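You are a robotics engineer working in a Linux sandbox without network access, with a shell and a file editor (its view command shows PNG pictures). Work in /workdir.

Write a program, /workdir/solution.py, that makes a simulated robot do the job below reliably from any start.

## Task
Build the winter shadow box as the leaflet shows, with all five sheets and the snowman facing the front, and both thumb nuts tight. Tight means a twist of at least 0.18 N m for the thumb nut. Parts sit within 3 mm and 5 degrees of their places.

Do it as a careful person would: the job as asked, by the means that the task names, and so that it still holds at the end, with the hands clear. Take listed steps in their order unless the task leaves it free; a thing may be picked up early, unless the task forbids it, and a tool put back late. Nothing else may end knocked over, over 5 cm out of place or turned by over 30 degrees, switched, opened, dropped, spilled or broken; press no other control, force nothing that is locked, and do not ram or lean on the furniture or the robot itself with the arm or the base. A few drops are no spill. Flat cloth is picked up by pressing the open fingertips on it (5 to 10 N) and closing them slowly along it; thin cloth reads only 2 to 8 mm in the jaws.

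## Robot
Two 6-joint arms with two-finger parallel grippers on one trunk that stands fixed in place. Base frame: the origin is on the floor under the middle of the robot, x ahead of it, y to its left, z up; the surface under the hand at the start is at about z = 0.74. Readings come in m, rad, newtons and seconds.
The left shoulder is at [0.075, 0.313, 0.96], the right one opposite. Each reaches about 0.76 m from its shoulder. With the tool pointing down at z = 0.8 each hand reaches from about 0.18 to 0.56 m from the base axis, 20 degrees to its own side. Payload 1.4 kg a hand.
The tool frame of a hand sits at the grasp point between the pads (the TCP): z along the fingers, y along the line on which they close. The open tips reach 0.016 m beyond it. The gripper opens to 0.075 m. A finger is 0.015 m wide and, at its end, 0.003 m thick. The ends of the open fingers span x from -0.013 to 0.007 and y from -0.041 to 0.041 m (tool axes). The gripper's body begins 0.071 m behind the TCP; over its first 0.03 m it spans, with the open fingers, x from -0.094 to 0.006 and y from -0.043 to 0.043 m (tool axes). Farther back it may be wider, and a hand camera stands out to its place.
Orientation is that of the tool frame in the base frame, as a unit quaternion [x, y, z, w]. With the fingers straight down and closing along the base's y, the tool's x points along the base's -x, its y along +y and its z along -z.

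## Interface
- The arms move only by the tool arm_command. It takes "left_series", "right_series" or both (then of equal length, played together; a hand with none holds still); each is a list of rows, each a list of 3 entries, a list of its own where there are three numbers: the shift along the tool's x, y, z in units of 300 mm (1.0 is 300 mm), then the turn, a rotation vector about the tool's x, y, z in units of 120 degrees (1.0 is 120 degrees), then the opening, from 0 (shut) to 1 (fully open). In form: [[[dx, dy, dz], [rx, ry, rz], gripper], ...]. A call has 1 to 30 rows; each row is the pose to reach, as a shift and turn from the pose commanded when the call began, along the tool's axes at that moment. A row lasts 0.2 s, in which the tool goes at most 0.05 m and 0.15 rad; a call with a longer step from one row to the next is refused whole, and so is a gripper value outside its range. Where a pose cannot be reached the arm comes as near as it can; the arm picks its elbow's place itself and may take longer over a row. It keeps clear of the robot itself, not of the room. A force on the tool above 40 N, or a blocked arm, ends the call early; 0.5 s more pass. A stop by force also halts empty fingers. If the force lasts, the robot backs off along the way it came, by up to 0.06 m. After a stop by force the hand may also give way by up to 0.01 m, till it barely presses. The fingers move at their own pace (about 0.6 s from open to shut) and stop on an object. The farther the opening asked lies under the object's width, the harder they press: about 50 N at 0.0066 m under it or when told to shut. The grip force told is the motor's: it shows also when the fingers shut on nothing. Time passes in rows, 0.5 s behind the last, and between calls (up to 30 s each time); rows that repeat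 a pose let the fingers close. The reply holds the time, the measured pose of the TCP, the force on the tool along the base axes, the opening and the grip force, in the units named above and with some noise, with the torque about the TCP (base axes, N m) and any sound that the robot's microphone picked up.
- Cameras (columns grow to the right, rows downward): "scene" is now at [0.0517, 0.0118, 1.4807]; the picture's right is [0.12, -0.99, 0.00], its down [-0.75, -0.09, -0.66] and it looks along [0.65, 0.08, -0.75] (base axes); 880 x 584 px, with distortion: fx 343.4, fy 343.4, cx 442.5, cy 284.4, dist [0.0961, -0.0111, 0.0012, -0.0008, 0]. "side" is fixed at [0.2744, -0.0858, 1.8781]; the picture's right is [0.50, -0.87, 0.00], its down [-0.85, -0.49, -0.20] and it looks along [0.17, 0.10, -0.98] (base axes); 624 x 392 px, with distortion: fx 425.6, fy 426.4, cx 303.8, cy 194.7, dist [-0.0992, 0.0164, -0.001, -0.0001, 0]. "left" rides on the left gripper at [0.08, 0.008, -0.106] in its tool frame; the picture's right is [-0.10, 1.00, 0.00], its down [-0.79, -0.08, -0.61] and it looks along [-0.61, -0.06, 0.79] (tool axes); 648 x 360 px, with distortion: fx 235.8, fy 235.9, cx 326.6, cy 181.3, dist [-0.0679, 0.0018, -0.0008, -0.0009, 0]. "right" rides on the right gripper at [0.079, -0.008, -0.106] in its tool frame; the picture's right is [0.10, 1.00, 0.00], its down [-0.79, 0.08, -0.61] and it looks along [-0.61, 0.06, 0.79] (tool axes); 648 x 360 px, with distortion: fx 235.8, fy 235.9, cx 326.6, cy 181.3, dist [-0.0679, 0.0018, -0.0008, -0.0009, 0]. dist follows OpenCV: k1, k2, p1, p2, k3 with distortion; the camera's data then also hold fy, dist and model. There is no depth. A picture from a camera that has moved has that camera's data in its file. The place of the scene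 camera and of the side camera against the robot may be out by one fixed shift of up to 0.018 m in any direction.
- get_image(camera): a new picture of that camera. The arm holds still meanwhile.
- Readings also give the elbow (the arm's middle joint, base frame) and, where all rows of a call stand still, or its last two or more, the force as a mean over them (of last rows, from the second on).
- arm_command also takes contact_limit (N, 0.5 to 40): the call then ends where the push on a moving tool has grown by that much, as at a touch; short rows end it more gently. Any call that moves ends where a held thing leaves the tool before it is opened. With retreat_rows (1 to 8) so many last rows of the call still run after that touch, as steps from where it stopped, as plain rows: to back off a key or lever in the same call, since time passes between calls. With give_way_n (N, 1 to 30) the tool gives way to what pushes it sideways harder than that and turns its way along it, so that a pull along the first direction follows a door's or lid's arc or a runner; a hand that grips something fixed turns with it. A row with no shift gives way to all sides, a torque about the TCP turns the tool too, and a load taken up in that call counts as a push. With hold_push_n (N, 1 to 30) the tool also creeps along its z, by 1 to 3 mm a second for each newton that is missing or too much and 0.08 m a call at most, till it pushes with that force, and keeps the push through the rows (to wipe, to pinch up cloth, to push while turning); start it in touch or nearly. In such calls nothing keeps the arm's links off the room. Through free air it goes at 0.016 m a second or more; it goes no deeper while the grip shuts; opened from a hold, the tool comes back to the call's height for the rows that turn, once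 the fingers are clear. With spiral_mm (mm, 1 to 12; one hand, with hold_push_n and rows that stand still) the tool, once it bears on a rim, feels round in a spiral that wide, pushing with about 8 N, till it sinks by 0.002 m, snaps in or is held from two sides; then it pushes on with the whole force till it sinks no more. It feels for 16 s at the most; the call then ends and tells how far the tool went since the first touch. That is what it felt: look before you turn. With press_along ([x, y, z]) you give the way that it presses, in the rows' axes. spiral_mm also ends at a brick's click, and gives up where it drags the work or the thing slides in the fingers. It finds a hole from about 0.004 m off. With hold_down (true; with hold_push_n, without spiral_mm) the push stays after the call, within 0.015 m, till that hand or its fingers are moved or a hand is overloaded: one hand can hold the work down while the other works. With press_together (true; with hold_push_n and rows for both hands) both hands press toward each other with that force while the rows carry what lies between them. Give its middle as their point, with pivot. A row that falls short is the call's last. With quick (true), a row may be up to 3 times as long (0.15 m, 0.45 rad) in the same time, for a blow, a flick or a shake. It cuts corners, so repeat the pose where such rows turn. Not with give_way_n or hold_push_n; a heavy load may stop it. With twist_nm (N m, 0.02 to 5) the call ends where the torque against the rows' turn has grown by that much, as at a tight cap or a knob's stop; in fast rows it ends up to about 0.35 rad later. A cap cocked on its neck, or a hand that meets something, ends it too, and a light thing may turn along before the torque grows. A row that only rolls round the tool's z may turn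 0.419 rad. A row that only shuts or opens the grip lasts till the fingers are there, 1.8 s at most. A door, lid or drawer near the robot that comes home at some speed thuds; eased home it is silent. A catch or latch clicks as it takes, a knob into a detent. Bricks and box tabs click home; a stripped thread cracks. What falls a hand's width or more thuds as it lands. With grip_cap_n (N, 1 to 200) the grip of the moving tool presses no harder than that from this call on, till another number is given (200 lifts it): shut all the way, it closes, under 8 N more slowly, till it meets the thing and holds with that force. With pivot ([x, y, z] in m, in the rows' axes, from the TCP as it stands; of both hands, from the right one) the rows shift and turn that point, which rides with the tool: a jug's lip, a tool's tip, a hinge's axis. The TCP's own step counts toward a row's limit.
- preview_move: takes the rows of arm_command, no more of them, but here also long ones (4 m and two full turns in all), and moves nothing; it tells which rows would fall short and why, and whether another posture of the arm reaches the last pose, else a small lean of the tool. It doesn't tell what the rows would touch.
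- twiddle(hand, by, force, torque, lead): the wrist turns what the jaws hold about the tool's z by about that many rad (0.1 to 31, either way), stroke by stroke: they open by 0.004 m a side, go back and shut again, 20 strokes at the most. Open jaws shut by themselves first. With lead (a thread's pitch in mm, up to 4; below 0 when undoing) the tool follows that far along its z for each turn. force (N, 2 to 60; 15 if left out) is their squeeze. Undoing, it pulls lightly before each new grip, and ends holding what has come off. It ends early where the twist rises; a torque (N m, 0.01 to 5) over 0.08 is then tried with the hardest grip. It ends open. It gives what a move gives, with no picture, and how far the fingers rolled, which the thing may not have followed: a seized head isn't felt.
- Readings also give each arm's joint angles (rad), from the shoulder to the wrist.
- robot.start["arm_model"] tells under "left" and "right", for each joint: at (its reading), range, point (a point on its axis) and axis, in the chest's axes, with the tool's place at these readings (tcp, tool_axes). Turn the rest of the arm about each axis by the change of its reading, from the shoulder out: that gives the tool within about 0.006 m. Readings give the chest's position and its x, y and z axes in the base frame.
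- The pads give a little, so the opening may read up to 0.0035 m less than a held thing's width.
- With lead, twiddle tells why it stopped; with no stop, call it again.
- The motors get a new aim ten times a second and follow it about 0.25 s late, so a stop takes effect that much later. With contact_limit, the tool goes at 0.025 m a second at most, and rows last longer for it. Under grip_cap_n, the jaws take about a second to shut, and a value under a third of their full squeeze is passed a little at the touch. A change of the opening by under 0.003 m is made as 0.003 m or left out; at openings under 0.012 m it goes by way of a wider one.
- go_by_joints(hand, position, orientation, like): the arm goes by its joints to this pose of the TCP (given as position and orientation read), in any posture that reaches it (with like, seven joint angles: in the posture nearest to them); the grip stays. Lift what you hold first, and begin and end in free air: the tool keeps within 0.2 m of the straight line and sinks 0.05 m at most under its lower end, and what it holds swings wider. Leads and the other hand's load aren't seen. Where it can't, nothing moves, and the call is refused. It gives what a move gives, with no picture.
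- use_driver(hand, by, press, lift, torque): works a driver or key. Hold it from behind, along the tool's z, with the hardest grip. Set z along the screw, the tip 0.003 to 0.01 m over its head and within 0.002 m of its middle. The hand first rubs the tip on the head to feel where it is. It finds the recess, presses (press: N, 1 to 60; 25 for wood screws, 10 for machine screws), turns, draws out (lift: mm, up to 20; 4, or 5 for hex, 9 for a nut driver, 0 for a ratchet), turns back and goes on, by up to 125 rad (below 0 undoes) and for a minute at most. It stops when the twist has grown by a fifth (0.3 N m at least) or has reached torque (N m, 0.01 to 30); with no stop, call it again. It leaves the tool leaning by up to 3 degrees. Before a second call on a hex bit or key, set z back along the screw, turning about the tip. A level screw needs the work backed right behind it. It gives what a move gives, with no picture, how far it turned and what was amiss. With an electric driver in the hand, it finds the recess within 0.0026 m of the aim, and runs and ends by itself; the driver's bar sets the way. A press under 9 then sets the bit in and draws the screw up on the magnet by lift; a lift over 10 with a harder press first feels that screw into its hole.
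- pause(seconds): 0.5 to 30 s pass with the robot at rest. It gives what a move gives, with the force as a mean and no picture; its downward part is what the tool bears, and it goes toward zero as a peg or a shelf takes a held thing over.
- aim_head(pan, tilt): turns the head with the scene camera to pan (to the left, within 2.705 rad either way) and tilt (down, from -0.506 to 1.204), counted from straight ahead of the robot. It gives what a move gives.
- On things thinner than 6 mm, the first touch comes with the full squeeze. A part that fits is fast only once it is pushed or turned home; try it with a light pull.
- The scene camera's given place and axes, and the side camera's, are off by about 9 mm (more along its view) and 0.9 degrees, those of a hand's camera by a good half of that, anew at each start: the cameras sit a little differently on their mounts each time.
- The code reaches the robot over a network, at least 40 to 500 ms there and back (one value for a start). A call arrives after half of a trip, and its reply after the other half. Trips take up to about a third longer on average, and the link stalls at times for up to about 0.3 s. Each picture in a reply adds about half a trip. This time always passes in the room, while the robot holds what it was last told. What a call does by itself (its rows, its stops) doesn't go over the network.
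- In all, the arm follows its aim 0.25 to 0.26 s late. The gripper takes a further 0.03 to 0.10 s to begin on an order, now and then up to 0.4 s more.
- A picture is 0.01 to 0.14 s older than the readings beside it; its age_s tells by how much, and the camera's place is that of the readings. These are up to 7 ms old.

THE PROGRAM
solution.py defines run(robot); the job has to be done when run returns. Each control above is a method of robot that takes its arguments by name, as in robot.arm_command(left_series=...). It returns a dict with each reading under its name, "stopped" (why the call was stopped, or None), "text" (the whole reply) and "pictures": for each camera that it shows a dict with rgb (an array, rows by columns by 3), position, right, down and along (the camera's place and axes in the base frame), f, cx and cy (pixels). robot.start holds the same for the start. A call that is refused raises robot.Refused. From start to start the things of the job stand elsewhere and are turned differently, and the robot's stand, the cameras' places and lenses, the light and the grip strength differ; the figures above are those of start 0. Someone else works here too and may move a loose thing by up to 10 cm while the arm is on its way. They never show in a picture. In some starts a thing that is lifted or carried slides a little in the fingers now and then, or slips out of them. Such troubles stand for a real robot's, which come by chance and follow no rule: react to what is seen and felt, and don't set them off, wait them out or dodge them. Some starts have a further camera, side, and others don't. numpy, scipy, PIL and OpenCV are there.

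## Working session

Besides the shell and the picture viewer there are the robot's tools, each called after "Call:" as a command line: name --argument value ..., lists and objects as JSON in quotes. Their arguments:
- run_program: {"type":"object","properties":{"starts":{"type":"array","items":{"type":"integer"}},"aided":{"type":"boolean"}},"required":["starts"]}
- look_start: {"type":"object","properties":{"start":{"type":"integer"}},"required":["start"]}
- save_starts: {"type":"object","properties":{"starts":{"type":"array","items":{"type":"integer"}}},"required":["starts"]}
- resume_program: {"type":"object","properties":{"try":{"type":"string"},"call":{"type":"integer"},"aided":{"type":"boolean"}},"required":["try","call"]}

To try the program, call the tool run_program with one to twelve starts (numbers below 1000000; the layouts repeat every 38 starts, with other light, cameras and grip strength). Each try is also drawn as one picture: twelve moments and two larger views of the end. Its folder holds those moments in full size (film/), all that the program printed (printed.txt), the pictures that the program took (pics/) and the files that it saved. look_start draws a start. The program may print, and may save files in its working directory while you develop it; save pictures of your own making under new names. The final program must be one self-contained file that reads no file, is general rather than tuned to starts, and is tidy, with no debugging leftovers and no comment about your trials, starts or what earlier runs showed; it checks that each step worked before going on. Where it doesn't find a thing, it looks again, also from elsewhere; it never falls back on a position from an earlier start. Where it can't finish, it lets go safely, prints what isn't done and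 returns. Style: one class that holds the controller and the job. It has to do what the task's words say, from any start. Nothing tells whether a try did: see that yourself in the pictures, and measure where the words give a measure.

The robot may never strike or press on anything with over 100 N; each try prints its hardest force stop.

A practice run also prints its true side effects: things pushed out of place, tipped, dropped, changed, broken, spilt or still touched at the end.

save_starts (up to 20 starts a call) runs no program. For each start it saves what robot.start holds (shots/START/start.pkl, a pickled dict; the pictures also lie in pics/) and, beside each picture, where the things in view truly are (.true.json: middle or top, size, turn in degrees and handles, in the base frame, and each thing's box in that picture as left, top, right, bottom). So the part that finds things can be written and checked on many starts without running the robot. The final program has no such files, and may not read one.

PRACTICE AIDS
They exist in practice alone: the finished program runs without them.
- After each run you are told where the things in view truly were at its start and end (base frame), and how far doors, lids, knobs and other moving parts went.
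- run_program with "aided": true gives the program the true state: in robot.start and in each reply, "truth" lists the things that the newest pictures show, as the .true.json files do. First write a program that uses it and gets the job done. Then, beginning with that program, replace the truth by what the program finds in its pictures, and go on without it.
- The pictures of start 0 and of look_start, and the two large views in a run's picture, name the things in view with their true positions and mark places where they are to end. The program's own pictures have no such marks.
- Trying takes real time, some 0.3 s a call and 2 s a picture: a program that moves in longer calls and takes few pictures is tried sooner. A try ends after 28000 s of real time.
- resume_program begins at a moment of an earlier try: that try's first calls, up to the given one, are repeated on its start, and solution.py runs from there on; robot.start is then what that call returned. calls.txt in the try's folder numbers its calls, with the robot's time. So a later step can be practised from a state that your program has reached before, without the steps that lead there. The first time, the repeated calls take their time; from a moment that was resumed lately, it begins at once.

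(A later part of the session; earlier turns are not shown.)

View /workdir/v/a.png

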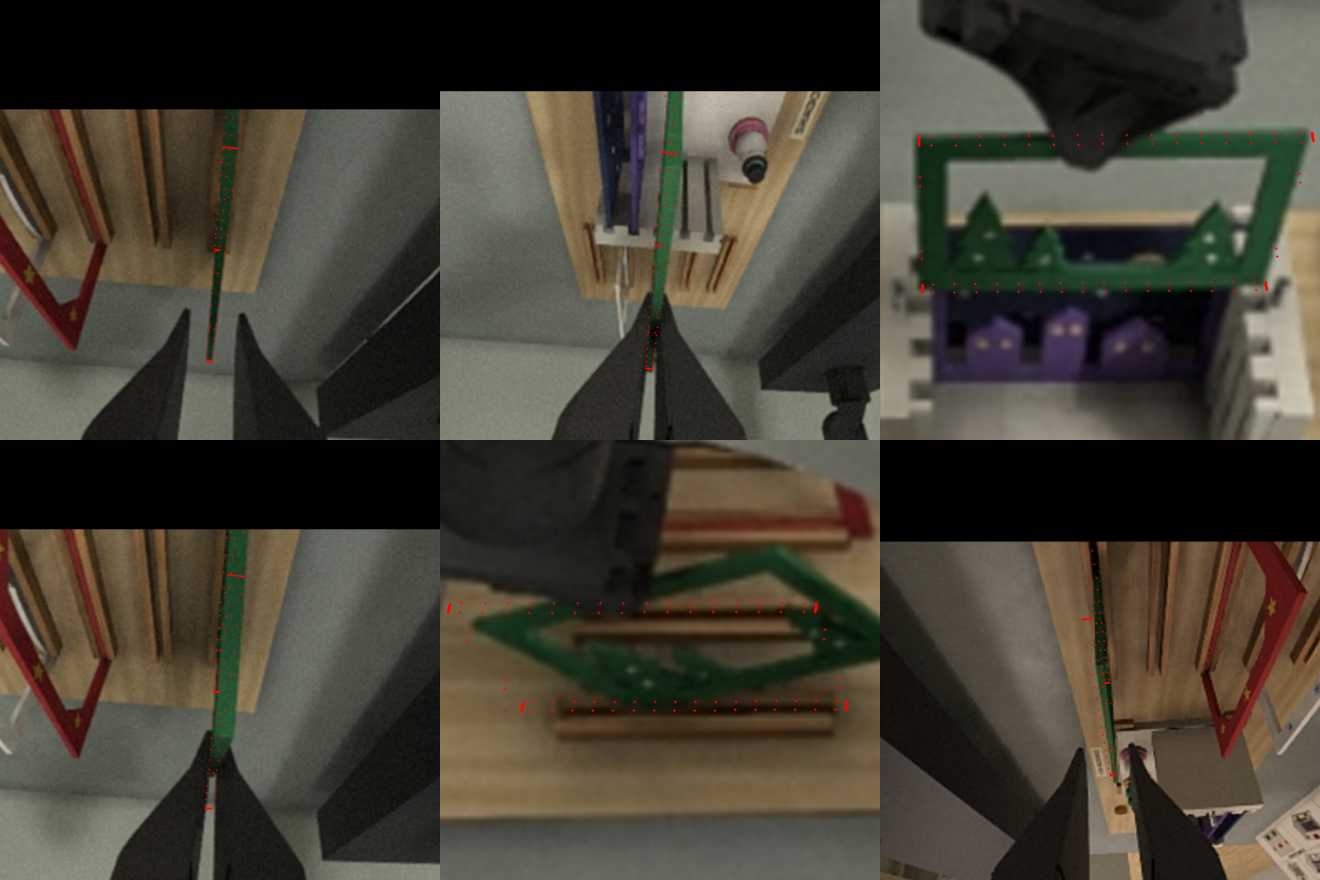

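```bash
cd /workdir && sed -n 76,180p src/c_vision.py; python3 - <<'E'
import glob,re,numpy as np
rows=[];low=[]
for f in sorted(glob.glob('runs/04[036]*/log.txt')):
    L=open(f).read().splitlines()
    for i,l in enumerate(L):
        m=re.search(r'held (night sky|village|fir wood|snowdrift|front arch)\s+([\d.]+) (\d+) \[(.*?)\] TRUE \[(.*?)\].*tilt (\d+) vs (\d+)',l)
        if m:
            ch=np.array(m[4].split(),float); e=np.array(m[5].split(),float)
            lo=[np.array(re.search(r'\[(.*?)\]',x[x.index('lowered'):])[1].split(),float)[2] for x in L[i+1:i+4] if 'lowered' in x]
            rows.append((f.split('/')[1],m[1],float(m[2]),ch,e,int(m[6]),int(m[7]),lo))
print(len(rows))
for r in rows:
    if abs(r[3][4])>25 or np.abs(r[4]).max()>2.8 or (r[7] and r[7][0]>89.5): print(*r)
print(np.percentile([r[7][0] for r in rows if r[7]],[1,10,50,90,97]))
E
```

```text
def visible(view, outline, solids):
    """The rows of an outline that show, with their pixels and the edges' normals in the picture."""
    facing = ((view.pose[:3, 3] - outline[:, :3]) * outline[:, 6:]).sum(1) >= 0
    outline = outline[facing & in_sight(view, outline[:, :3], solids)]
    pixels = project(view, outline[:, :3])
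    along = unit(project(view, outline[:, :3] + 1e-3 * outline[:, 3:6]) - pixels)
    return outline[:, :3], pixels, along[:, ::-1] * [1, -1]


def probe(view, pixels, normals, reach):
    """Distance along each normal to the likeliest edge within reach, and the weight that edge deserves."""
    steps = np.arange(-reach - 1, reach + 1.01, 0.5)
    profile = 0
    for aside in (-1, 0, 1):
        at = (pixels + aside * normals[:, ::-1] * [1, -1])[:, None] + normals[:, None] * steps[:, None]
        profile = profile + cv2.remap(view.soft, at.astype(np.float32), None, cv2.INTER_LINEAR,
                                      borderMode=cv2.BORDER_REPLICATE) / 3
    slope = np.linalg.norm(profile[:, 2:] - profile[:, :-2], axis=-1)
    before, middle, after, steps = slope[:, :-2], slope[:, 1:-1], slope[:, 2:], steps[2:-2]
    merit = ((middle > before) & (middle >= after)) * np.minimum(middle, 0.8) * np.exp(-1.4 * (steps / reach) ** 2)
    best = np.arange(len(pixels)), merit.argmax(1)
    bend = np.minimum(before[best] - 2 * middle[best] + after[best], -1e-6)
    offsets = steps[best[1]] + np.clip(0.25 * (before[best] - after[best]) / bend, -0.5, 0.5)
    return offsets, np.clip((middle[best] - 0.08) / 0.25, 0, 1) * (merit[best] > 0)


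def fit_pose(views, outline_of, start, spread_of_start, solids=(), own=(), reaches=(6, 4, 3, 2, 2)):
    """Fits a rigid thing to the edges in some views.

    outline_of(eye) gives its outline for a viewpoint in its own frame, own are its solids, and spread_of_start
    tells how far it may be from the start pose along and about its own axes.
    """
    T, prior = start, np.diag(1 / np.square(spread_of_start))
    found = SimpleNamespace(pose=start, match=0.0, count=0, information=np.zeros((6, 6)))
    for reach in reaches:
        rows = []
        for view in views:
            outline = moved(T, outline_of(apply(inv(T), view.pose[:3, 3])))
            points, pixels, normals = visible(view, outline, list(solids) + moved_solids(T, own))
            if len(points):
                pull = np.stack([((project(view, points + 1e-5 * axis) - pixels) * normals).sum(1) / 1e-5
                                 for axis in T[:3, :3].T], 1)
                rows.append(np.c_[pull, np.cross(apply(inv(T), points), pull), *probe(view, pixels, normals, reach)])
        if not rows:
            return found
        rows = np.vstack(rows)
        J, offsets, strength = rows[:, :6], rows[:, 6], rows[:, 7]
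        step, home = np.zeros(6), untwist(inv(T) @ start)
        for _ in range(6):
            miss = offsets - J @ step
            weights = strength / (1 + (4 * miss / reach) ** 2) ** 2
            information = J.T @ (J * weights[:, None])
            step = np.linalg.solve(information + prior, J.T @ (weights * offsets) + prior @ home)
        T = T @ twist(step)
        found = SimpleNamespace(pose=T, match=float(np.mean((np.abs(miss) < 0.8) & (strength > 0.1))),
                                count=len(J), information=information)
    return found


def edge_maps(view):
    """For eight directions of the normal, how much each pixel stands out as an edge."""
    soft = cv2.GaussianBlur(view.soft, (0, 0), 0.8)
    gx, gy = cv2.Sobel(soft, -1, 1, 0) / 8, cv2.Sobel(soft, -1, 0, 1) / 8
    maps = []
    for a in np.arange(8) * math.pi / 8:
        c, s = np.float32(math.cos(a)), np.float32(math.sin(a))
        edge = np.linalg.norm(gx * c + gy * s, axis=2) - 1.5 * np.linalg.norm(gy * c - gx * s, axis=2)
        edge = cv2.dilate(np.clip(edge, 0, 0.3) * (view.covered == 0), np.ones((3, 3), np.uint8))
        maps.append(cv2.GaussianBlur(edge, (0, 0), 1.5) - 0.7 * cv2.GaussianBlur(edge, (0, 0), 8))
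    return np.array(maps)


def edge_scores(view, maps, seen, normals):
    """The mean edge merit of each of several placings of the same outline points, given in the camera's axes."""
    bins = np.rint(np.arctan2(normals[:, 1], normals[:, 0]) * 8 / math.pi).astype(int) % 8
    pixels = to_pixels(view, seen)
    return sum(lookup(view, maps[k], pixels[:, bins == k]).sum(1) for k in range(8)) / max(1, len(bins))


def swings(view, outline, solids, span):
    """The few turns about the camera, of up to span, that bring an outline best onto the picture's edges."""
    points, _, normals = visible(view, outline, solids)
    across = np.arange(-span, span + 1e-6, 3 / view.focus[0])
    turns = np.array(list(itertools.product(across, across, np.linspace(-0.7, 0.7, 9) * span)))
    seen = np.einsum("nj,kij->kni", apply(inv(view.pose), points[::2]), Rotation.from_rotvec(turns).as_matrix())
    scores, best = edge_scores(view, edge_maps(view), seen, normals[::2]), []
    for _ in range(3):
        turn = turns[scores.argmax()]
        scores[np.linalg.norm((turns - turn) * [1, 1, 0.4], axis=1) < 5 / view.focus[0]] = -np.inf
        best.append(view.pose @ pose(R=rotv(turn)) @ inv(view.pose))
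    return best


def fit_box(view, box, solids, span=0.0, roof=None):
    """Fits the frame in a view; a search, as far round as span, goes by the board as well."""
    outline = box_outline(apply(inv(box), view.pose[:3, 3]), roof)
    if span:
        outline = np.vstack([outline, BOARD_OUTLINE])
    shifts = swings(view, moved(box, outline), solids, span) if span else [np.eye(4)]
    own = moved_solids(inv(box), solids)
    searches = [(3, 3, 2, 2, 2), (6, 6, 5, 5, 4, 4, 3, 3, 2, 2)] + [(12, 9, 7, 5, 4, 3, 2, 2)] * (span > 0)
    return max((fit_pose([view], lambda eye: outline, shift @ box, [0.02] * 3 + [0.08] * 3, own=own, reaches=reaches)
                for shift in shifts for reaches in searches), key=lambda fit: fit.match)
208
040_start87 fir wood 0.81 [-3.4  0.3  0.2 -4.  28.3 -3.2] [ 0.7 -0.6  1.9] 0 2 [np.float64(80.2), np.float64(-2.5)]
043_start95 fir wood 0.91 [-2.1  0.2  1.  -3.4  4.2  0.1] [-0.1  0.2 -0.5] 0 0 [np.float64(100.8)]
043_start95 snowdrift 0.91 [-0.9  0.3  0.5  1.3  7.6 -0. ] [-0.1  0.  -0.3] 0 1 [np.float64(100.4)]
043_start95 snowdrift 0.81 [ 0.2 -0.1 -0.7 -3.  27.4  0.6] [0.  0.5 0.9] 1 2 [np.float64(79.1), np.float64(0.3)]
043_start97 snowdrift 0.9 [ 1.1 -0.2  1.1 -1.2  1.6  1.4] [ 0.2 -1.  -2.2] 0 0 [np.float64(96.9)]
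046_start202 village 0.89 [ 0.7 -0.1  0.6 -3.   1.1  5.2] [ 0.1 -0.8 -0.6] 1 1 [np.float64(97.6)]
046_start203 fir wood 0.81 [  1.3   0.   -3.7  -3.6 -72.2  -5.1] [-0.3 -3.1  5.3] 0 4 [np.float64(90.9), np.float64(57.1)]
046_start203 fir wood 0.77 [ 0.2 -0.4 -0.2 -0.5 99.5  1.1] [  0.8 -13.1  12.5] 26 6 [np.float64(7.5)]
046_start203 fir wood 0.65 [ 1.3  0.5 -1.6 -4.6 86.5 -6.7] [ -1.1 -34.5  -9. ] 0 5 [np.float64(101.9)]
046_start203 fir wood 0.68 [  3.7  -0.4   2.   -3.  239.5  -1.9] [ -0.8 -41.6  -7.7] 5 14 [np.float64(99.9)]
046_start203 fir wood 0.7 [  3.    0.2  -1.6   0.9 -28.   -4.8] [ -0.3 -38.3   5. ] 19 2 [np.float64(96.2)]
046_start203 fir wood 0.69 [ -2.    0.7  -0.3   3.3 -72.8  -4.3] [ -0.9 -39.2   4.1] 19 4 [np.float64(100.8)]
046_start203 fir wood 0.68 [ 0.5 -0.3  0.3 -3.9 -7.3 -1.7] [ -0.4 -38.8   3.2] 17 0 [np.float64(96.4)]
046_start203 fir wood 0.7 [  2.7  -0.    0.9   1.1 -33.3   3.4] [  0.2 -34.5   2.3] 18 2 [np.float64(97.5)]
046_start203 fir wood 0.66 [ 2.2 -0.5 -1.2 -3.8  9.9  2.5] [  0.3 -35.3   5.9] 19 1 [np.float64(95.2)]
046_start203 fir wood 0.64 [  -2.9    0.9    0.8    2.4 -122.2   -2. ] [ -0.7 -32.9   2.3] 20 7 [np.float64(101.9)]
046_start203 fir wood 0.6 [  0.7  -0.1   0.   -4.1 -31.4  -2.7] [ -0.7 -33.5   0.4] 15 1 [np.float64(104.9)]
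046_start203 fir wood 0.75 [   1.    -0.2    0.7   -4.9 -125.4    3.6] [  0.1 -28.6  -1.2] 16 7 [np.float64(2.6)]
046_start203 fir wood 0.69 [-3.   0.2 -0.4  0.1 24.1 -1.3] [ -0.6 -39.3  -0.3] 0 1 [np.float64(108.4)]
046_start203 fir wood 0.74 [  1.8   0.3  -0.2  -2.4 -42.2  -4.4] [ -0.8 -35.5   0.8] 1 2 [np.float64(110.9)]
046_start203 fir wood 0.73 [  3.1  -0.2  -0.3  -2.9 -26.1  -5.6] [ -0.5 -32.6   0.6] 1 2 [np.float64(111.0)]
046_start203 fir wood 0.75 [ -0.9  -0.1   0.   -0.7 -13.9  -2.6] [  0.7 -33.2  -1.1] 2 1 [np.float64(99.3)]
046_start203 fir wood 0.71 [-1.3 -0.1  0.5 -2.3 13.2  0.1] [ -0.7 -35.8  -1.3] 2 1 [np.float64(98.8)]
046_start203 fir wood 0.72 [-2.6  0.1  0.7 -2.6 19.8  2.7] [ -0.8 -38.9  -1.2] 1 2 [np.float64(97.8)]
046_start203 fir wood 0.65 [-1.   0.4  0.5  1.4 -2.4  1.1] [  0.5 -39.8   0.1] 2 1 [np.float64(98.8)]
046_start203 fir wood 0.67 [ 2.4  0.2  1.1 -2.3 62.9  3.5] [ -0.6 -40.3  -0.9] 1 3 [np.float64(103.8)]
046_start203 fir wood 0.7 [  2.   -0.2  -0.7  -1.8 -99.   -1.9] [ -0.2 -35.4   2.1] 5 5 [np.float64(98.7)]
046_start203 fir wood 0.76 [ 0.6  0.2  1.9 -2.8 79.6  3.4] [  0.7 -37.7  -1.5] 0 5 [np.float64(14.1)]
046_start203 fir wood 0.7 [  2.8   0.4  -0.5  -3.  -37.1  -6.3] [ -0.2 -29.2  -0.3] 0 2 [np.float64(110.0)]
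046_start203 fir wood 0.68 [-0.  -0.2  0.9 -5.3  0.6 -2.1] [  0.1 -30.7  -1.2] 1 1 [np.float64(99.6)]
046_start203 fir wood 0.7 [ 0.8  1.1 -0.7  0.6 20.3 -3.8] [ -0.7 -30.8   0.1] 0 1 [np.float64(108.0)]
046_start203 fir wood 0.76 [ 0.5 -0.1  0.9 -7.4  0.8  1.4] [ -0.7 -31.   -0.3] 1 2 [np.float64(95.8)]
046_start203 fir wood 0.81 [-0.6 -0.  -0.  -6.1  5.5 -0.6] [ -1.1 -32.2   0.9] 2 1 [np.float64(95.3)]
046_start203 fir wood 0.8 [-1.7  0.4  0.3  4.1  4.9  1. ] [ -0.5 -33.5   0.3] 2 1 [np.float64(93.8)]
046_start203 fir wood 0.75 [  2.2  -0.   -0.6  -1.3 -12.1   3.2] [ -0.5 -32.    1.6] 3 1 [np.float64(105.8)]
046_start203 fir wood 0.63 [-3.5  0.3  0.3  3.  21.1  0.1] [ -1.4 -36.4   2.4] 4 1 [np.float64(104.0)]
046_start203 fir wood 0.69 [  1.7   0.7   1.9   5.8 114.3  -0.7] [ -1.8 -40.1   2.8] 5 7 [np.float64(98.8)]
046_start203 fir wood 0.76 [-2.00e-01  1.00e-01  0.00e+00  6.50e+00 -1.03e+02  2.60e+00] [ -0.8 -35.3   5.5] 12 6 [np.float64(3.5)]
046_start203 fir wood 0.66 [-2.3 -0.3  0.3  1.8  9.   2.3] [ -1.1 -38.9   0.8] 1 1 [np.float64(92.6)]
046_start203 fir wood 0.64 [   0.3    0.3    1.8    2.9 -121.3    2.3] [ -0.4 -50.1   6.2] 6 7 [np.float64(87.1), np.float64(48.5)]
046_start203 fir wood 1.0 [-3.000e-01 -0.000e+00  2.000e-01 -3.700e+00  2.351e+02 -3.200e+00] [  0.6 -45.5  38.2] 39 14 [np.float64(3.1)]
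046_start205 fir wood 0.95 [ 0.5  0.1  1.  -3.7  1.4 -0.8] [-0.5 -0.3 -0.7] 0 0 [np.float64(90.1), np.float64(0.0)]
046_start207 snowdrift 0.9 [-2.4  0.1  1.6 -3.9  0.9 -4.8] [ 0.3 -0.1 -1.1] 1 1 [np.float64(91.6)]
046_start207 snowdrift 0.95 [ 0.4 -0.1 -0.6 -0.7  2.3 -0.2] [-0.3 -0.2 -1.3] 1 1 [np.float64(102.2)]
046_start207 snowdrift 0.9 [ 0.2  0.  -0.3  0.6  1.1  0.4] [-0.3 -0.3 -1.1] 1 0 [np.float64(98.7)]
046_start207 snowdrift 0.95 [-1.  -0.   1.2 -0.1 -4.2 -1.7] [ 0.3 -0.3 -2.5] 1 0 [np.float64(100.3)]
046_start207 snowdrift 0.88 [ 0.7  0.1 -1.1 -0.   3.9  1.6] [-0.5 -0.7 -1. ] 0 0 [np.float64(101.6)]
046_start211 snowdrift 0.88 [-1.6  0.2 -0.2 -0.2 35.1 -1.2] [ 0.1 -1.6  0. ] 1 3 [np.float64(95.6)]
046_start211 snowdrift 0.91 [  1.3   0.    2.1  -3.1 -51.1  -2. ] [-0.2  0.5 -1.5] 2 3 [np.float64(82.3), np.float64(1.2)]
[  3.78   77.87   81.55   98.8   104.711]
```

```bash
cd /workdir && python3 - <<'E'
import glob,re,numpy as np
for f in sorted(glob.glob('runs/04[36]*/log.txt')):
    t=open(f).read()
    for seg in re.split(r'DBG plan ',t)[1:]:
        if 'nut' not in seg[:12]: continue
        seg=seg.split('DBG strokes')[0]
        sh=[float(x) for x in re.findall(r'seen height ([-\d.]+)',seg)]
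        lo=[np.array(x.split(),float)[:3].tolist() for x in re.findall(r'lowered \[(.*?)\]',seg)]
        st=re.findall(r'on stud ([\d.]+) \d+ \[(.*?)\]',seg)
        if sh: print(f.split('/')[1][4:],seg.split()[3],seg.split('\n')[0].split()[-1],'roof',sh[0],lo[0][2],'seen',[round(x-sh[0],1) for x in sh[1:]],'low',[round(l[2],1) for l in lo[1:]],'stud',[(m,round(float(o.split()[2]),1)) for m,o in st[:1]])
E
```

```text
start100 right 15 roof -1.8 -0.5 seen [7.0] low [8.4, 8.7, 8.7, 8.5, 5.1] stud [('0.92', 6.6)]
start100 right 15 roof 1.2 -1.9 seen [5.9] low [5.8] stud [('0.83', 6.1)]
start104 left 28 roof 0.3 -1.3 seen [5.9] low [9.1, 9.4, 5.9] stud [('0.83', 6.1)]
start104 right 15 roof 1.1 -1.1 seen [4.3] low [5.4] stud [('0.83', 6.6)]
start107 right 15 roof 1.5 -2.6 seen [5.5] low [10.5, 6.8] stud [('0.74', 6.4)]
start107 right 0 roof 1.0 -1.5 seen [5.9] low [10.2, 5.9] stud [('0.83', 5.9)]
start109 left 0 roof 0.7 -0.9 seen [8.1, 4.3] low [7.3, 8.4, 8.0, 4.7] stud [('0.86', 7.0)]
start109 left 15 roof -0.1 -1.4 seen [6.2] low [8.2, 8.3, 5.9] stud [('0.82', 5.6)]
start111 right 15 roof 0.9 -2.0 seen [6.1] low [10.1, 6.3] stud [('0.83', 6.5)]
start111 right 0 roof 0.2 -0.5 seen [5.5] low [5.0] stud [('0.83', 6.7)]
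start112 right 15 roof 0.9 -1.8 seen [6.0] low [10.2, 5.8] stud [('0.8', 6.4)]
start112 right 0 roof 1.2 -1.4 seen [5.8] low [6.5] stud [('0.8', 6.3)]
start113 right 15 roof 0.0 -1.5 seen [6.5] low [5.9] stud [('0.83', 6.7)]
start113 right 15 roof -0.3 -0.9 seen [6.1] low [5.9] stud [('0.83', 6.2)]
start86 left 15 roof 0.8 -0.6 seen [6.0] low [9.6, 8.7, 9.0, 8.6, 5.5] stud [('0.85', 6.8)]
start86 left 15 roof 0.5 -0.3 seen [5.9] low [5.1] stud [('0.83', 5.9)]
start92 right 15 roof -0.7 -0.5 seen [6.5] low [5.8] stud [('0.82', 6.2)]
start92 right 15 roof 0.5 -0.9 seen [6.7] low [9.1, 6.1] stud [('0.83', 5.9)]
start95 left -0 roof 0.3 -1.1 seen [6.4] low [5.1] stud [('0.83', 6.4)]
start95 left 15 roof -0.4 -0.7 seen [6.1] low [9.5, 5.0] stud [('0.82', 5.9)]
start97 right 15 roof 0.5 -1.5 seen [5.7] low [5.3] stud [('0.83', 6.6)]
start97 right 0 roof 1.6 -2.0 seen [5.9] low [6.1] stud [('0.85', 6.3)]
start201 right 28 roof -0.1 -2.0 seen [6.9] low [5.7] stud [('0.77', 6.0)]
start201 right 15 roof 0.2 -1.0 seen [5.9] low [6.2] stud [('0.79', 5.2)]
start202 right 15 roof -0.7 -0.5 seen [7.5] low [9.8, 7.3] stud [('0.83', 6.7)]
start202 right 0 roof 0.0 -1.3 seen [7.8] low [10.5, 6.3] stud [('0.83', 6.1)]
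start205 right 0 roof -0.1 -0.7 seen [6.1] low [5.5] stud [('0.86', 6.6)]
start205 right 15 roof 0.4 -1.4 seen [5.5] low [5.7] stud [('0.82', 5.8)]
start206 right 15 roof 1.0 -1.8 seen [6.0] low [6.2] stud [('0.85', 6.1)]
start206 right 15 roof 0.6 -1.3 seen [6.4] low [6.4] stud [('0.85', 5.6)]
start207 right 0 roof 0.1 -1.0 seen [6.0] low [9.8, 9.3, 5.7] stud [('0.85', 6.0)]
start207 right 15 roof 0.1 -1.2 seen [6.7] low [5.6] stud [('0.83', 5.7)]
start208 left -0 roof 1.0 -1.3 seen [8.0, 7.2] low [7.1, 7.3] stud [('0.2', 4.9)]
start209 left 15 roof 0.2 -1.5 seen [5.9] low [6.0] stud [('0.78', 6.0)]
start209 right 0 roof -0.9 -0.1 seen [9.6, 7.0] low [7.0, 8.2, 9.0, 5.2] stud [('0.7', 5.4)]
start210 right 15 roof 0.0 -0.6 seen [5.8] low [5.7] stud [('0.86', 6.4)]
start210 right 15 roof 0.4 -1.4 seen [6.4] low [5.7] stud [('0.85', 6.3)]
start211 right 15 roof 0.2 -1.2 seen [6.0] low [5.7] stud [('0.83', 6.5)]
start211 right 0 roof 0.6 -0.9 seen [5.5] low [5.3] stud [('0.82', 6.1)]
```

```bash
cd /workdir && cat > t75.py <<'E'
# collect hover pictures of held figures, with the true pose in the camera's frame (through the box sighting)
from lib import *
import io,contextlib
out=[]
for f in sorted(glob.glob('runs/04[036]*/rec.pkl')):
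    run=f.split('/')[1]; rec=pickle.load(open(f,'rb'))[0]; prev=None
    for k,(cam,png,d,tr,st) in enumerate(rec):
        s=pickle.loads(st); n=next((n for n,t in s['things'].items() if t.hand==cam and n in FIGURES),None)
        if n and prev==n:
            b,v=from_pic(run,k,{run:rec})
            with contextlib.redirect_stdout(io.StringIO()):
                ok=b.sight_box(v)
                for j in range(max(0,k-30),k+1):
                    for t in rec[j][3]:
                        if 'box frame' in t['name'] and np.linalg.norm(pickle.loads(rec[j][4])['state'][48:50]-b.state[48:50])<.004: b.gauge=pose((*t['centre'][:2], .74), rz((t['yaw'] + 90) * DEG))
            ts=[t for t in tr if TRUE[n] in t['name']]
            if ok and ts and hasattr(b,'gauge') and len([o for o in out if o['run']==run and o['k']==k-1])==0:
                c=apply(inv(v.pose)@b.box@inv(b.gauge),ts[0]['centre'])
                out.append(dict(run=run,k=k,n=n,c=c,h=ts[0]['size'][2],tilt=ts[0]['tilt'],pics=[rec[k-1],rec[k]]))
        prev=n
pickle.dump(out,open('heldfig.pkl','wb')); print(len(out))
E
time python3 t75.py
```

```text
Traceback (most recent call last):
  File "/workdir/t75.py", line 16, in <module>
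    ts=[t for t in tr if TRUE[n] in t['name']]
                         ^^^^
NameError: name 'TRUE' is not defined. Did you mean: 'True'?

real	0m1.459s
user	0m1.343s
sys	0m0.130s
```

```bash
cd /workdir && sed -i "s/if TRUE\[n\] in/if {'fir':'fir figure'}.get(n,n) in/" t75.py && time python3 t75.py && cat > t76.py <<'E'
from lib import *
import io,contextlib,sys
D=pickle.load(open('heldfig.pkl','rb'))
def fit_free(b,name,v,level,upright,steps,turns,pen=0.3):
    part,T,hand=PARTS[name],b.where(name),b.things[name].hand
    tool,solids=b.tool(hand),b.solids(name)
    pinch=pose(apply(tool,PINCH),rz(heading(tool,1)-math.pi/2)); back=inv(pinch)@T
    ray=unit(apply(inv(pinch),apply(T,(0,0,.03)))-apply(inv(pinch),v.pose[:3,3]))
    def outline(eye): return moved(back,part.outline(apply(inv(back),eye)))
    fits=[fit_pose([v],outline,pinch@pose(ray*s,ry(t)),[level,.001,upright,.03,.1,.03],solids,[],r) for s in steps for t in turns for r in ((8,6,4,3,2,2),(3,2,2))]
    f=max(fits,key=lambda f:f.match-pen*abs(untwist(inv(pinch)@f.pose)[4]))
    return f.pose@back,f.match,untwist(inv(pinch)@f.pose)
R=[]
for d in D:
    b,v=from_pic(d['run'],1,{d['run']:d['pics']}); n=d['n']; hand=v.camera; v.pose=b.tool(hand)@b.eye(hand)
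    true=apply(v.pose,d['c']); ray=unit(true-v.pose[:3,3]); err=lambda T:(true-apply(T,(0,0,d['h']/2)))@ray*1000
    e0=err(b.where(n))
    T1,m1,c1=fit_free(b,n,v,.0006,.003,(0,),(0,-.1,.1,-.25,.25))
    T2,m2,c2=fit_free(b,n,v,.005,.005,(0,-.005,.005),(0,-.1,.1))
    tl=lambda T:math.acos(min(1,T[2,2]))/DEG
    R.append((n=='fir',e0,err(T1),err(T2),m1,m2,d['tilt'],tl(T1),tl(T2)))
    if abs(err(T1))>2.5 or abs(err(T2))>2.5: print(d['run'],d['k'],n,hand,np.round(R[-1][1:],2))
R=np.array(R)
for f in (0,1):
    r=R[R[:,0]==f]; print('fir' if f else 'snowman',len(r),'mean',r[:,1:6].mean(0),'sd',r[:,1:4].std(0),'tilt rms',np.sqrt(((r[:,7:9]-r[:,6:7])**2).mean(0)))
E
time python3 t76.py
```

```text
95
real	0m44.507s
user	0m40.099s
sys	0m1.354s
Traceback (most recent call last):
  File "/workdir/t76.py", line 18, in <module>
    T1,m1,c1=fit_free(b,n,v,.0006,.003,(0,),(0,-.1,.1,-.25,.25))
             ~~~~~~~~^^^^^^^^^^^^^^^^^^^^^^^^^^^^^^^^^^^^^^^^^^^
  File "/workdir/t76.py", line 7, in fit_free
    pinch=pose(apply(tool,PINCH),rz(heading(tool,1)-math.pi/2)); back=inv(pinch)@T
                          ^^^^^
NameError: name 'PINCH' is not defined. Did you mean: 'PERCH'?

real	0m0.535s
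user	0m0.613s
sys	0m0.086s
```

```bash
cd /workdir && sed -i "s/^D=pickle/PINCH=np.array([-1,0,9])*MM\nD=pickle/" t76.py && time python3 t76.py
```

```text
040_start58 27 snowman right [ 3.4  3.8  4.1  0.7  0.8 15.  14.3 14.4]
040_start80 26 fir right [-4.  -3.1 -2.4  0.9  0.9  3.   0.9  0.9]
040_start80 39 snowman right [-3.2 -2.8 -2.   0.8  0.8  2.   1.   1.4]
040_start84 19 fir right [-2.7 -2.6 -1.6  0.9  0.9  1.   0.6  1.4]
043_start100 40 snowman right [-1.5 -1.6 -2.7  0.7  0.8  1.   0.4  0.5]
043_start107 22 snowman right [ 2.7  3.  -0.8  0.7  0.9  2.   0.8  1.8]
043_start112 19 fir right [ 0.1  5.  -2.1  0.6  0.8  0.  16.3  0.5]
043_start113 21 snowman right [ 1.1  2.5  3.2  0.7  0.7 14.  12.9 12.8]
043_start113 34 snowman right [-4.4 -3.  -1.4  0.7  0.8  6.   5.3  6.7]
043_start97 38 snowman right [-4.3 -2.9 -1.4  0.7  0.8  5.   4.5  5.5]
046_start200 34 snowman left [-4.  -2.8 -0.3  0.7  0.8  4.   3.6  5.3]
046_start201 33 snowman right [-2.8 -2.6 -2.3  0.7  0.7  4.   0.4  0.5]
046_start204 20 snowman right [-1.7 -2.  -2.7  0.7  0.8  1.   0.5  0.1]
046_start204 40 fir left [-7.  -6.8 -2.5  0.6  0.8  4.   0.1  1.6]
046_start209 35 snowman right [-3.1 -2.8 -2.3  0.7  0.7  2.   0.3  0.2]
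046_start210 25 snowman right [ 2.8  3.1  1.2  0.8  0.8 16.  14.6 11.7]
046_start210 31 fir right [-3.5 -2.9 -2.1  0.8  0.8  2.   0.8  1.4]
snowman 53 mean [-1.  -0.7 -0.5  0.8  0.8] sd [1.9 1.5 1.3] tilt rms [0.9 1.1]
fir 42 mean [-0.9 -0.4  0.4  0.8  0.8] sd [1.4 1.6 1.5] tilt rms [2.7 1. ]
real	1m18.178s
user	1m15.967s
sys	0m0.193s
```

```bash
cd /workdir && python3 - <<'E'
import glob,re,numpy as np
A=[]
for f in sorted(glob.glob('runs/04[036]*/log.txt')):
    t=open(f).read()
    for seg in re.split(r'DBG plan ',t)[1:]:
        h=seg.split('\n')[0]
        if not (h.startswith('snowman') or h.startswith('fir ') and 'wood' not in h) or '[-54.' not in h: continue
        seg=seg.split('DBG sits')[0]
        lo=[float(x.split()[2]) for x in re.findall(r'lowered \[(.*?)\]',seg)]
        tz=[float(x.split()[2]) for x in re.findall(r'held \w+  .*?TRUE \[(.*?)\]',seg)]
        A.append((lo,tz[-1:],f.split('/')[1][4:]))
print(len(A)); print(np.percentile([a[0][-2] for a in A if len(a[0])>1],[0,10,50,90,95,100]))
for a in A:
    if len(a[0])>2 or (len(a[0])>1 and a[0][-2]>1.5): print(a)
E
python3 t74.py 046_start200 "[(34,'snowman',90),(35,'snowman',90),(36,'snowman',90),(37,'snowman',90),(38,'snowman',90),(39,'snowman',90)]" >/dev/null
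```

```text
72
[-0.9  -0.3   0.2   1.73  3.02  4.3 ]
([5.7, 0.4, 1.4], [-0.7], 'start82')
([3.9, -0.3], [1.2], 'start84')
([1.7, 0.5], [0.8], 'start90')
([4.9, 4.6, 4.4, 4.5, 6.3, 4.5, 5.6, 5.5, 4.3, 15.4], [0.3], 'start92')
([1.6, 1.1], [1.4], 'start111')
([2.0, 1.6], [1.9], 'start95')
([2.8, 0.2], [1.7], 'start97')
([3.2, 3.5], [2.6], 'start200')
([2.6, 3.9], [3.6], 'start204')
([3.6, 3.3], [0.6], 'start208')
```

View /workdir/v/a.png

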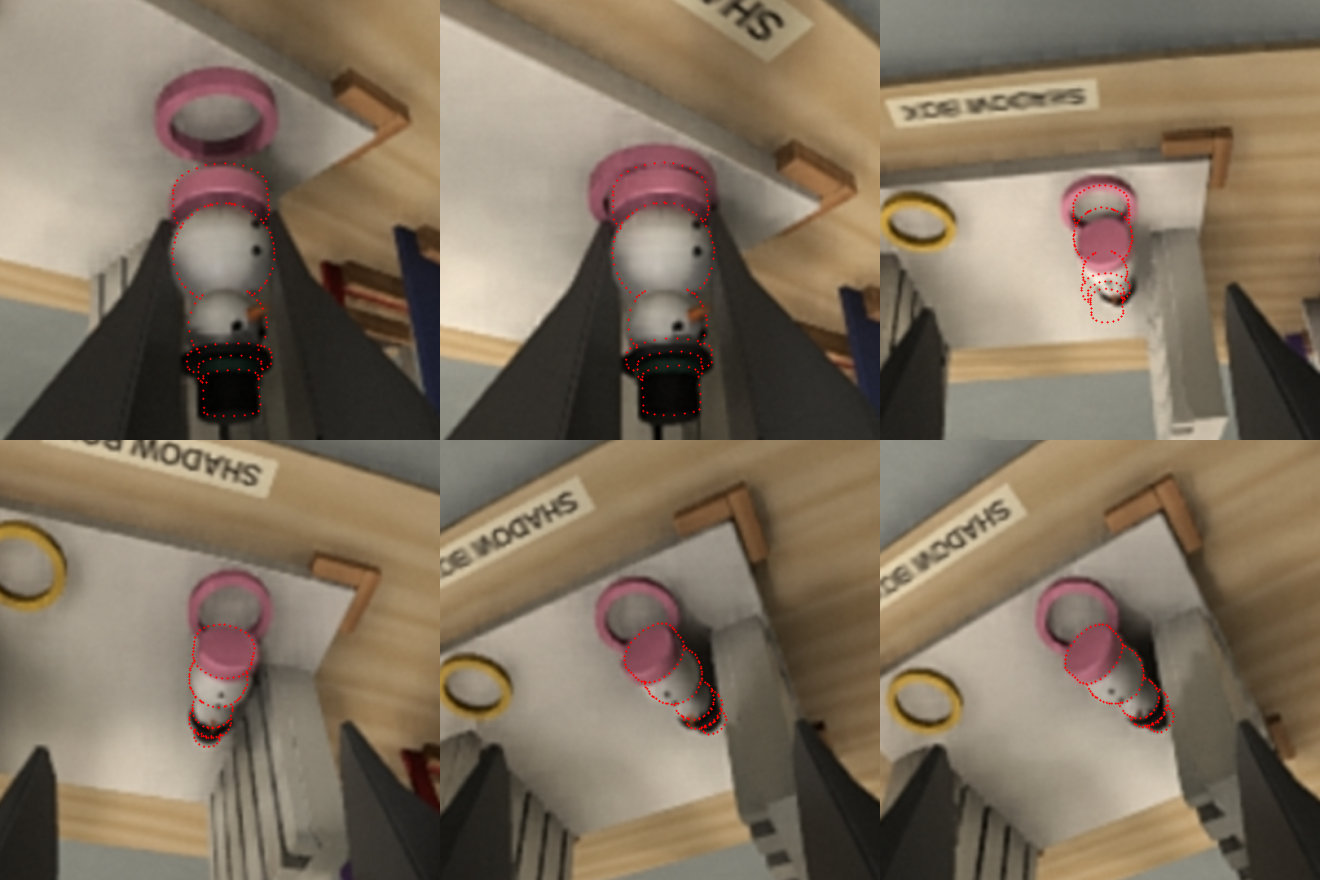

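```bash
cd /workdir && cat > t77.py <<'E'
# collect sheet hover pictures (hand + head) and show rectified head views
from lib import *
import io,contextlib
out=[]
for f in sorted(glob.glob('runs/04[036]*/rec.pkl')):
    run=f.split('/')[1]; rec=pickle.load(open(f,'rb'))[0]
    for k,(cam,png,d,tr,st) in enumerate(rec):
        s=pickle.loads(st); n=next((n for n,t in s['things'].items() if t.hand and n in SLOTS),None)
        if n and cam=='scene' and rec[k-1][0] in SIDE:
            g=None
            for j in range(max(0,k-30),k+1):
                for t in rec[j][3]:
                    if 'box frame' in t['name']: g=pose((*t['centre'][:2], .74), rz((t['yaw'] + 90) * DEG))
            ts=[t for t in tr+rec[k-1][3] if n in t['name']]
            if ts and g is not None: out.append(dict(run=run,k=k,n=n,t=ts[0],g=g,pics=[rec[k-1],rec[k]]))
pickle.dump(out,open('heldsheet.pkl','wb')); print(len(out))
ims={}
for d in out[:70]:
    if d['t']['tilt']>0: continue
    b,v=from_pic(d['run'],1,{d['run']:d['pics']})
    with contextlib.redirect_stdout(io.StringIO()): b.sight_box(v)
    T=b.box@inv(d['g'])@pose(np.array(d['t']['centre'])-[0,0,.05],b.box[:3,:3])
    ys,zs=np.meshgrid(np.arange(80,-80,-.5),np.arange(110,-10,-.5))
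    u=project(v,apply(T,np.c_[-2+0*ys.ravel(),ys.ravel(),zs.ravel()]*MM)).astype(np.float32).reshape(*ys.shape,2)
    ims.setdefault(d['n'],[]).append(cv2.remap(v.rgb,u,None,cv2.INTER_CUBIC))
A=[np.mean(x,0).astype(np.uint8) for x in ims.values()]; A.append(A[0]*0)
im=cv2.resize(np.vstack([np.hstack(A[:3]),np.hstack(A[3:])]),None,fx=1.4,fy=1.4); save('a',(255*(im/255.)**.7).astype(np.uint8)); print(list(ims))
E
time python3 t77.py
```

```text
208
['night sky', 'village', 'fir wood', 'snowdrift', 'front arch']
real	0m43.939s
user	0m47.819s
sys	0m2.230s
```

View /workdir/v/a.png

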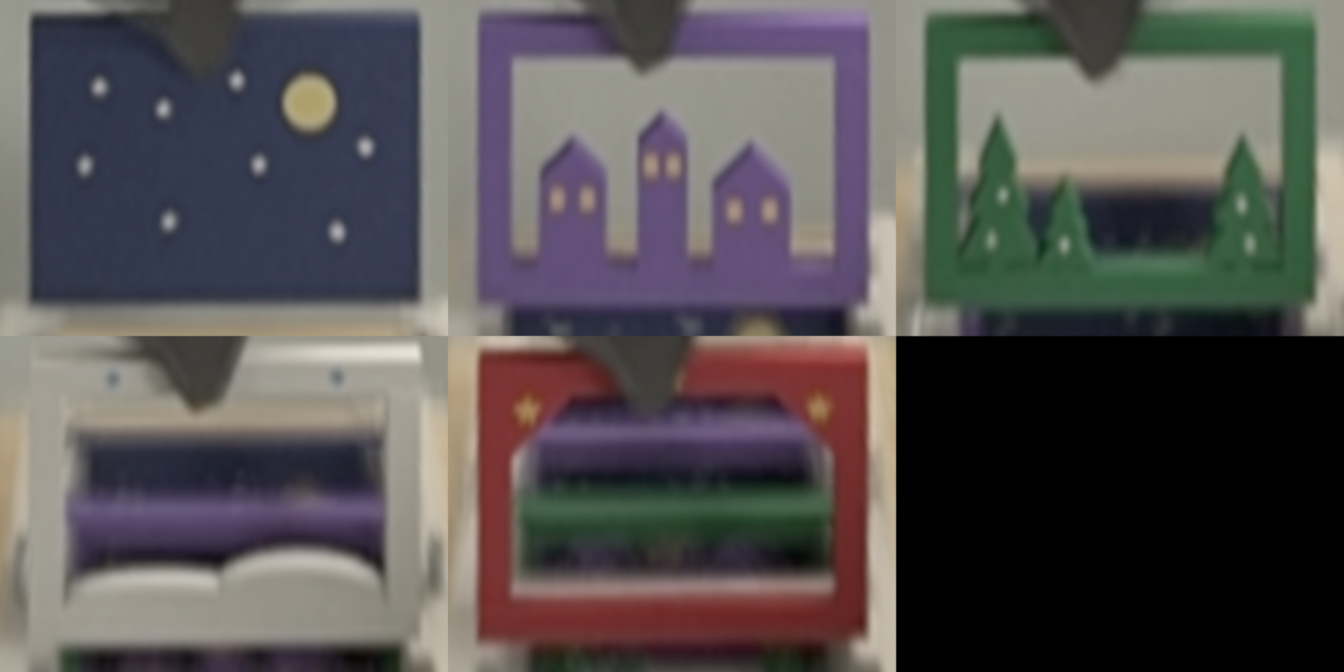

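```bash
cd /workdir && grep -n "SHEET\b" src/*.py | cut -c1-150 && cat > t78.py <<'E'
from lib import *
import io,contextlib,sys
PINCH=np.array([-1,0,9])*MM
D=pickle.load(open('heldsheet.pkl','rb'))
def chain(pts,gap=6):
    return np.vstack([line((0,*a),(0,*b),max(1,round(math.dist(a,b)/gap))) for a,b in zip(pts,pts[1:])])
WIN=[(58,24),(58,88),(-58,88),(-58,24)]
PAT={'night sky':[(-31+9.5*math.cos(a),72+9.5*math.sin(a)) for a in np.arange(13)*30*DEG],'village':WIN,'fir wood':WIN,'snowdrift':WIN,
     'front arch':[(58,15),(58,66),(37,86),(-37,86),(-58,66),(-58,15),(58,15)]}
def fit(b,name,views,inner,shifts,turns,pen=.3,pen2=2):
    part,T,hand=PARTS[name],b.where(name),b.things[name].hand
    tool,solids=b.tool(hand),b.solids(name)
    pinch=pose(apply(tool,PINCH),rz(heading(tool,1)-math.pi/2)); back=inv(pinch)@T
    P=chain(PAT[name]); O=brick_outline(2,70,0,100,16)
    def outline(eye):
        e=apply(inv(back),eye)
        return moved(back,np.vstack([O,moved(pose((np.sign(e[0])*.002,0,0)),P)]) if inner and abs(unit(e)[0])>.3 else O)
    fits=[fit_pose(views,outline,pinch@pose((s,0,0),ry(t)),[.003,.001,.003,.01,.1,.01],solids,moved_solids(back,part.own),r) for s in shifts for t in turns for r in ((8,6,4,3,2,2),(3,2,2))]
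    def merit(f):
        c=untwist(inv(pinch)@f.pose); return f.match-pen*abs(c[4])-pen2*abs(c[0])
    f=max(fits,key=merit)
    return f.pose@back,f.match
R=[]
for i,d in enumerate(D):
    if i%2!=int(sys.argv[1]): continue
    b,v=from_pic(d['run'],0,{d['run']:d['pics']}); n=d['n']
    b,h=from_pic(d['run'],1,{d['run']:d['pics']}); hand=v.camera; v.pose=b.tool(hand)@b.eye(hand)
    with contextlib.redirect_stdout(io.StringIO()): ok=b.sight_box(h)
    true=apply(b.box@inv(d['g']),d['t']['centre']); views=[v,h][:1+ok]
    row=[d['t']['tilt']]
    for inner,sh in ((0,(0,)),(1,(0,)),(1,(0,.018,-.018,.036,-.036))):
        if len(sh)>1 and row[-1]>0.8: row+=row[-4:]; continue
        T,m=fit(b,n,views,inner,sh,(0,-.1,.1,-.25,.25)); e=(true-apply(T,(0,0,.05)))*1000
        row+=[e[1],e[2],math.acos(min(1,T[2,2]))/DEG,m]
    R.append((d['run'],d['k'],n,ok,np.array(row)))
pickle.dump(R,open(f'/tmp/R{sys.argv[1]}.pkl','wb'))
E
time (python3 t78.py 0 & python3 t78.py 1; wait); cat > t79.py <<'E'
import pickle,numpy as np
np.set_printoptions(precision=1,suppress=True,linewidth=200)
R=sorted(pickle.load(open('/tmp/R0.pkl','rb'))+pickle.load(open('/tmp/R1.pkl','rb')),key=lambda r:r[:2])
bad=lambda r:r[0]=='046_start203' and r[1]>61
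for n in sorted({r[2] for r in R}):
    A=np.array([r[4] for r in R if r[2]==n and not bad(r)])
    for j in (1,5,9): print(n,len(A),'y %.2f±%.2f z %.2f±%.2f tilt rms %.2f max %.1f match %.2f min %.2f'%(A[:,j].mean(),A[:,j].std(),A[:,j+1].mean(),A[:,j+1].std(),np.sqrt(((A[:,j+2]-A[:,0])**2).mean()),np.abs(A[:,j+2]-A[:,0]).max(),A[:,j+3].mean(),A[:,j+3].min()))
for r in [r for r in R if bad(r)][::3]: print(r[1],r[3],r[4][0],r[4][5:8],round(r[4][8],2),r[4][9:12],round(r[4][12],2))
E
python3 t79.py
```

```text
src/b_model.py:192:SHEET = square_part(brick_outline(2, 70, 0, 100, 16), [solid((-2, -70, 0), (2, 70, 100))],
src/b_model.py:197:PARTS = {"snowman": SNOWMAN, "fir": FIR, "roof": ROOF, **dict.fromkeys(NUTS, NUT), **dict.fromkeys(SLOTS, SHEET)}
src/g_find.py:72:        elif part is SHEET:
src/g_find.py:87:            other = best([T @ shift for shift in shifts[1:]], searches if part is SHEET else [(3, 2, 2)])
src/g_find.py:190:        if fit.match < 0.75 and part is not SHEET:
src/g_find.py:197:        if fit.match < (0.45 if painted else 0.6) or fit.count < (15 if part is SHEET else 25):
src/i_handle.py:10:        if part is SHEET:
src/i_handle.py:119:        if part is SHEET:
fir wood 34 y -0.37±0.76 z -0.50±1.27 tilt rms 0.88 max 3.8 match 0.89 min 0.81
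fir wood 34 y -0.30±0.59 z -0.87±0.67 tilt rms 0.48 max 1.2 match 0.91 min 0.81
fir wood 34 y -0.30±0.59 z -0.87±0.67 tilt rms 0.48 max 1.2 match 0.91 min 0.81
front arch 32 y 0.07±0.60 z -1.02±0.75 tilt rms 0.55 max 1.4 match 0.89 min 0.73
front arch 32 y -0.07±0.50 z -1.51±0.84 tilt rms 0.44 max 1.1 match 0.84 min 0.70
front arch 32 y -0.07±0.50 z -1.51±0.84 tilt rms 0.44 max 1.1 match 0.84 min 0.70
night sky 33 y -0.19±0.52 z -1.56±0.69 tilt rms 0.41 max 1.0 match 0.88 min 0.75
night sky 33 y -0.24±0.52 z -1.65±0.70 tilt rms 0.40 max 0.9 match 0.88 min 0.77
night sky 33 y -0.24±0.52 z -1.65±0.70 tilt rms 0.40 max 0.9 match 0.88 min 0.77
snowdrift 40 y 0.01±0.62 z -1.00±0.71 tilt rms 0.59 max 1.7 match 0.90 min 0.79
snowdrift 40 y 0.04±0.52 z -1.06±0.62 tilt rms 0.52 max 1.0 match 0.88 min 0.70
snowdrift 40 y 0.04±0.52 z -1.06±0.62 tilt rms 0.52 max 1.0 match 0.88 min 0.70
village 35 y -0.17±0.52 z -1.39±0.59 tilt rms 0.44 max 1.0 match 0.90 min 0.70
village 35 y -0.21±0.56 z -1.58±0.53 tilt rms 0.43 max 0.9 match 0.91 min 0.78
village 35 y -0.21±0.56 z -1.58±0.53 tilt rms 0.43 max 0.9 match 0.91 min 0.78
63 False 26.0 [-13.2  12.5   6. ] 0.77 [17.3 13.3  0.7] 0.85
71 True 19.0 [-32.7   2.6  12. ] 0.67 [-0.5 -1.4 19.4] 0.87
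77 True 18.0 [-34.4   2.1   1.9] 0.57 [-24.4  -0.5   1.2] 0.59
83 True 15.0 [-40.    1.6   5.8] 0.59 [-23.2   4.2   3.3] 0.62
94 True 1.0 [-35.7   0.5   2.5] 0.65 [-0.2 -2.3  1.9] 0.9
100 True 2.0 [-35.9  -1.4   1.5] 0.68 [-0.7 -2.   1.6] 0.94
106 True 1.0 [-44.3  -0.4   1.8] 0.62 [-0.5 -1.2  1.6] 0.94
117 True 0.0 [-39.1  -2.6   4.3] 0.69 [-0.7 -1.4  0.5] 0.89
123 True 1.0 [-34.3  -1.    3.3] 0.73 [-0.6 -1.   1.5] 0.88
129 True 3.0 [-32.1   1.5   0.9] 0.69 [-1.1 -0.8  3.6] 0.84
135 True 12.0 [-35.3   5.5   6.1] 0.69 [-52.4   6.7   1.7] 0.71
143 False 39.0 [-45.7  38.3  13.6] 1.0 [-45.7  38.3  13.6] 1.0
real	2m8.254s
user	4m7.274s
sys	0m4.183s
```

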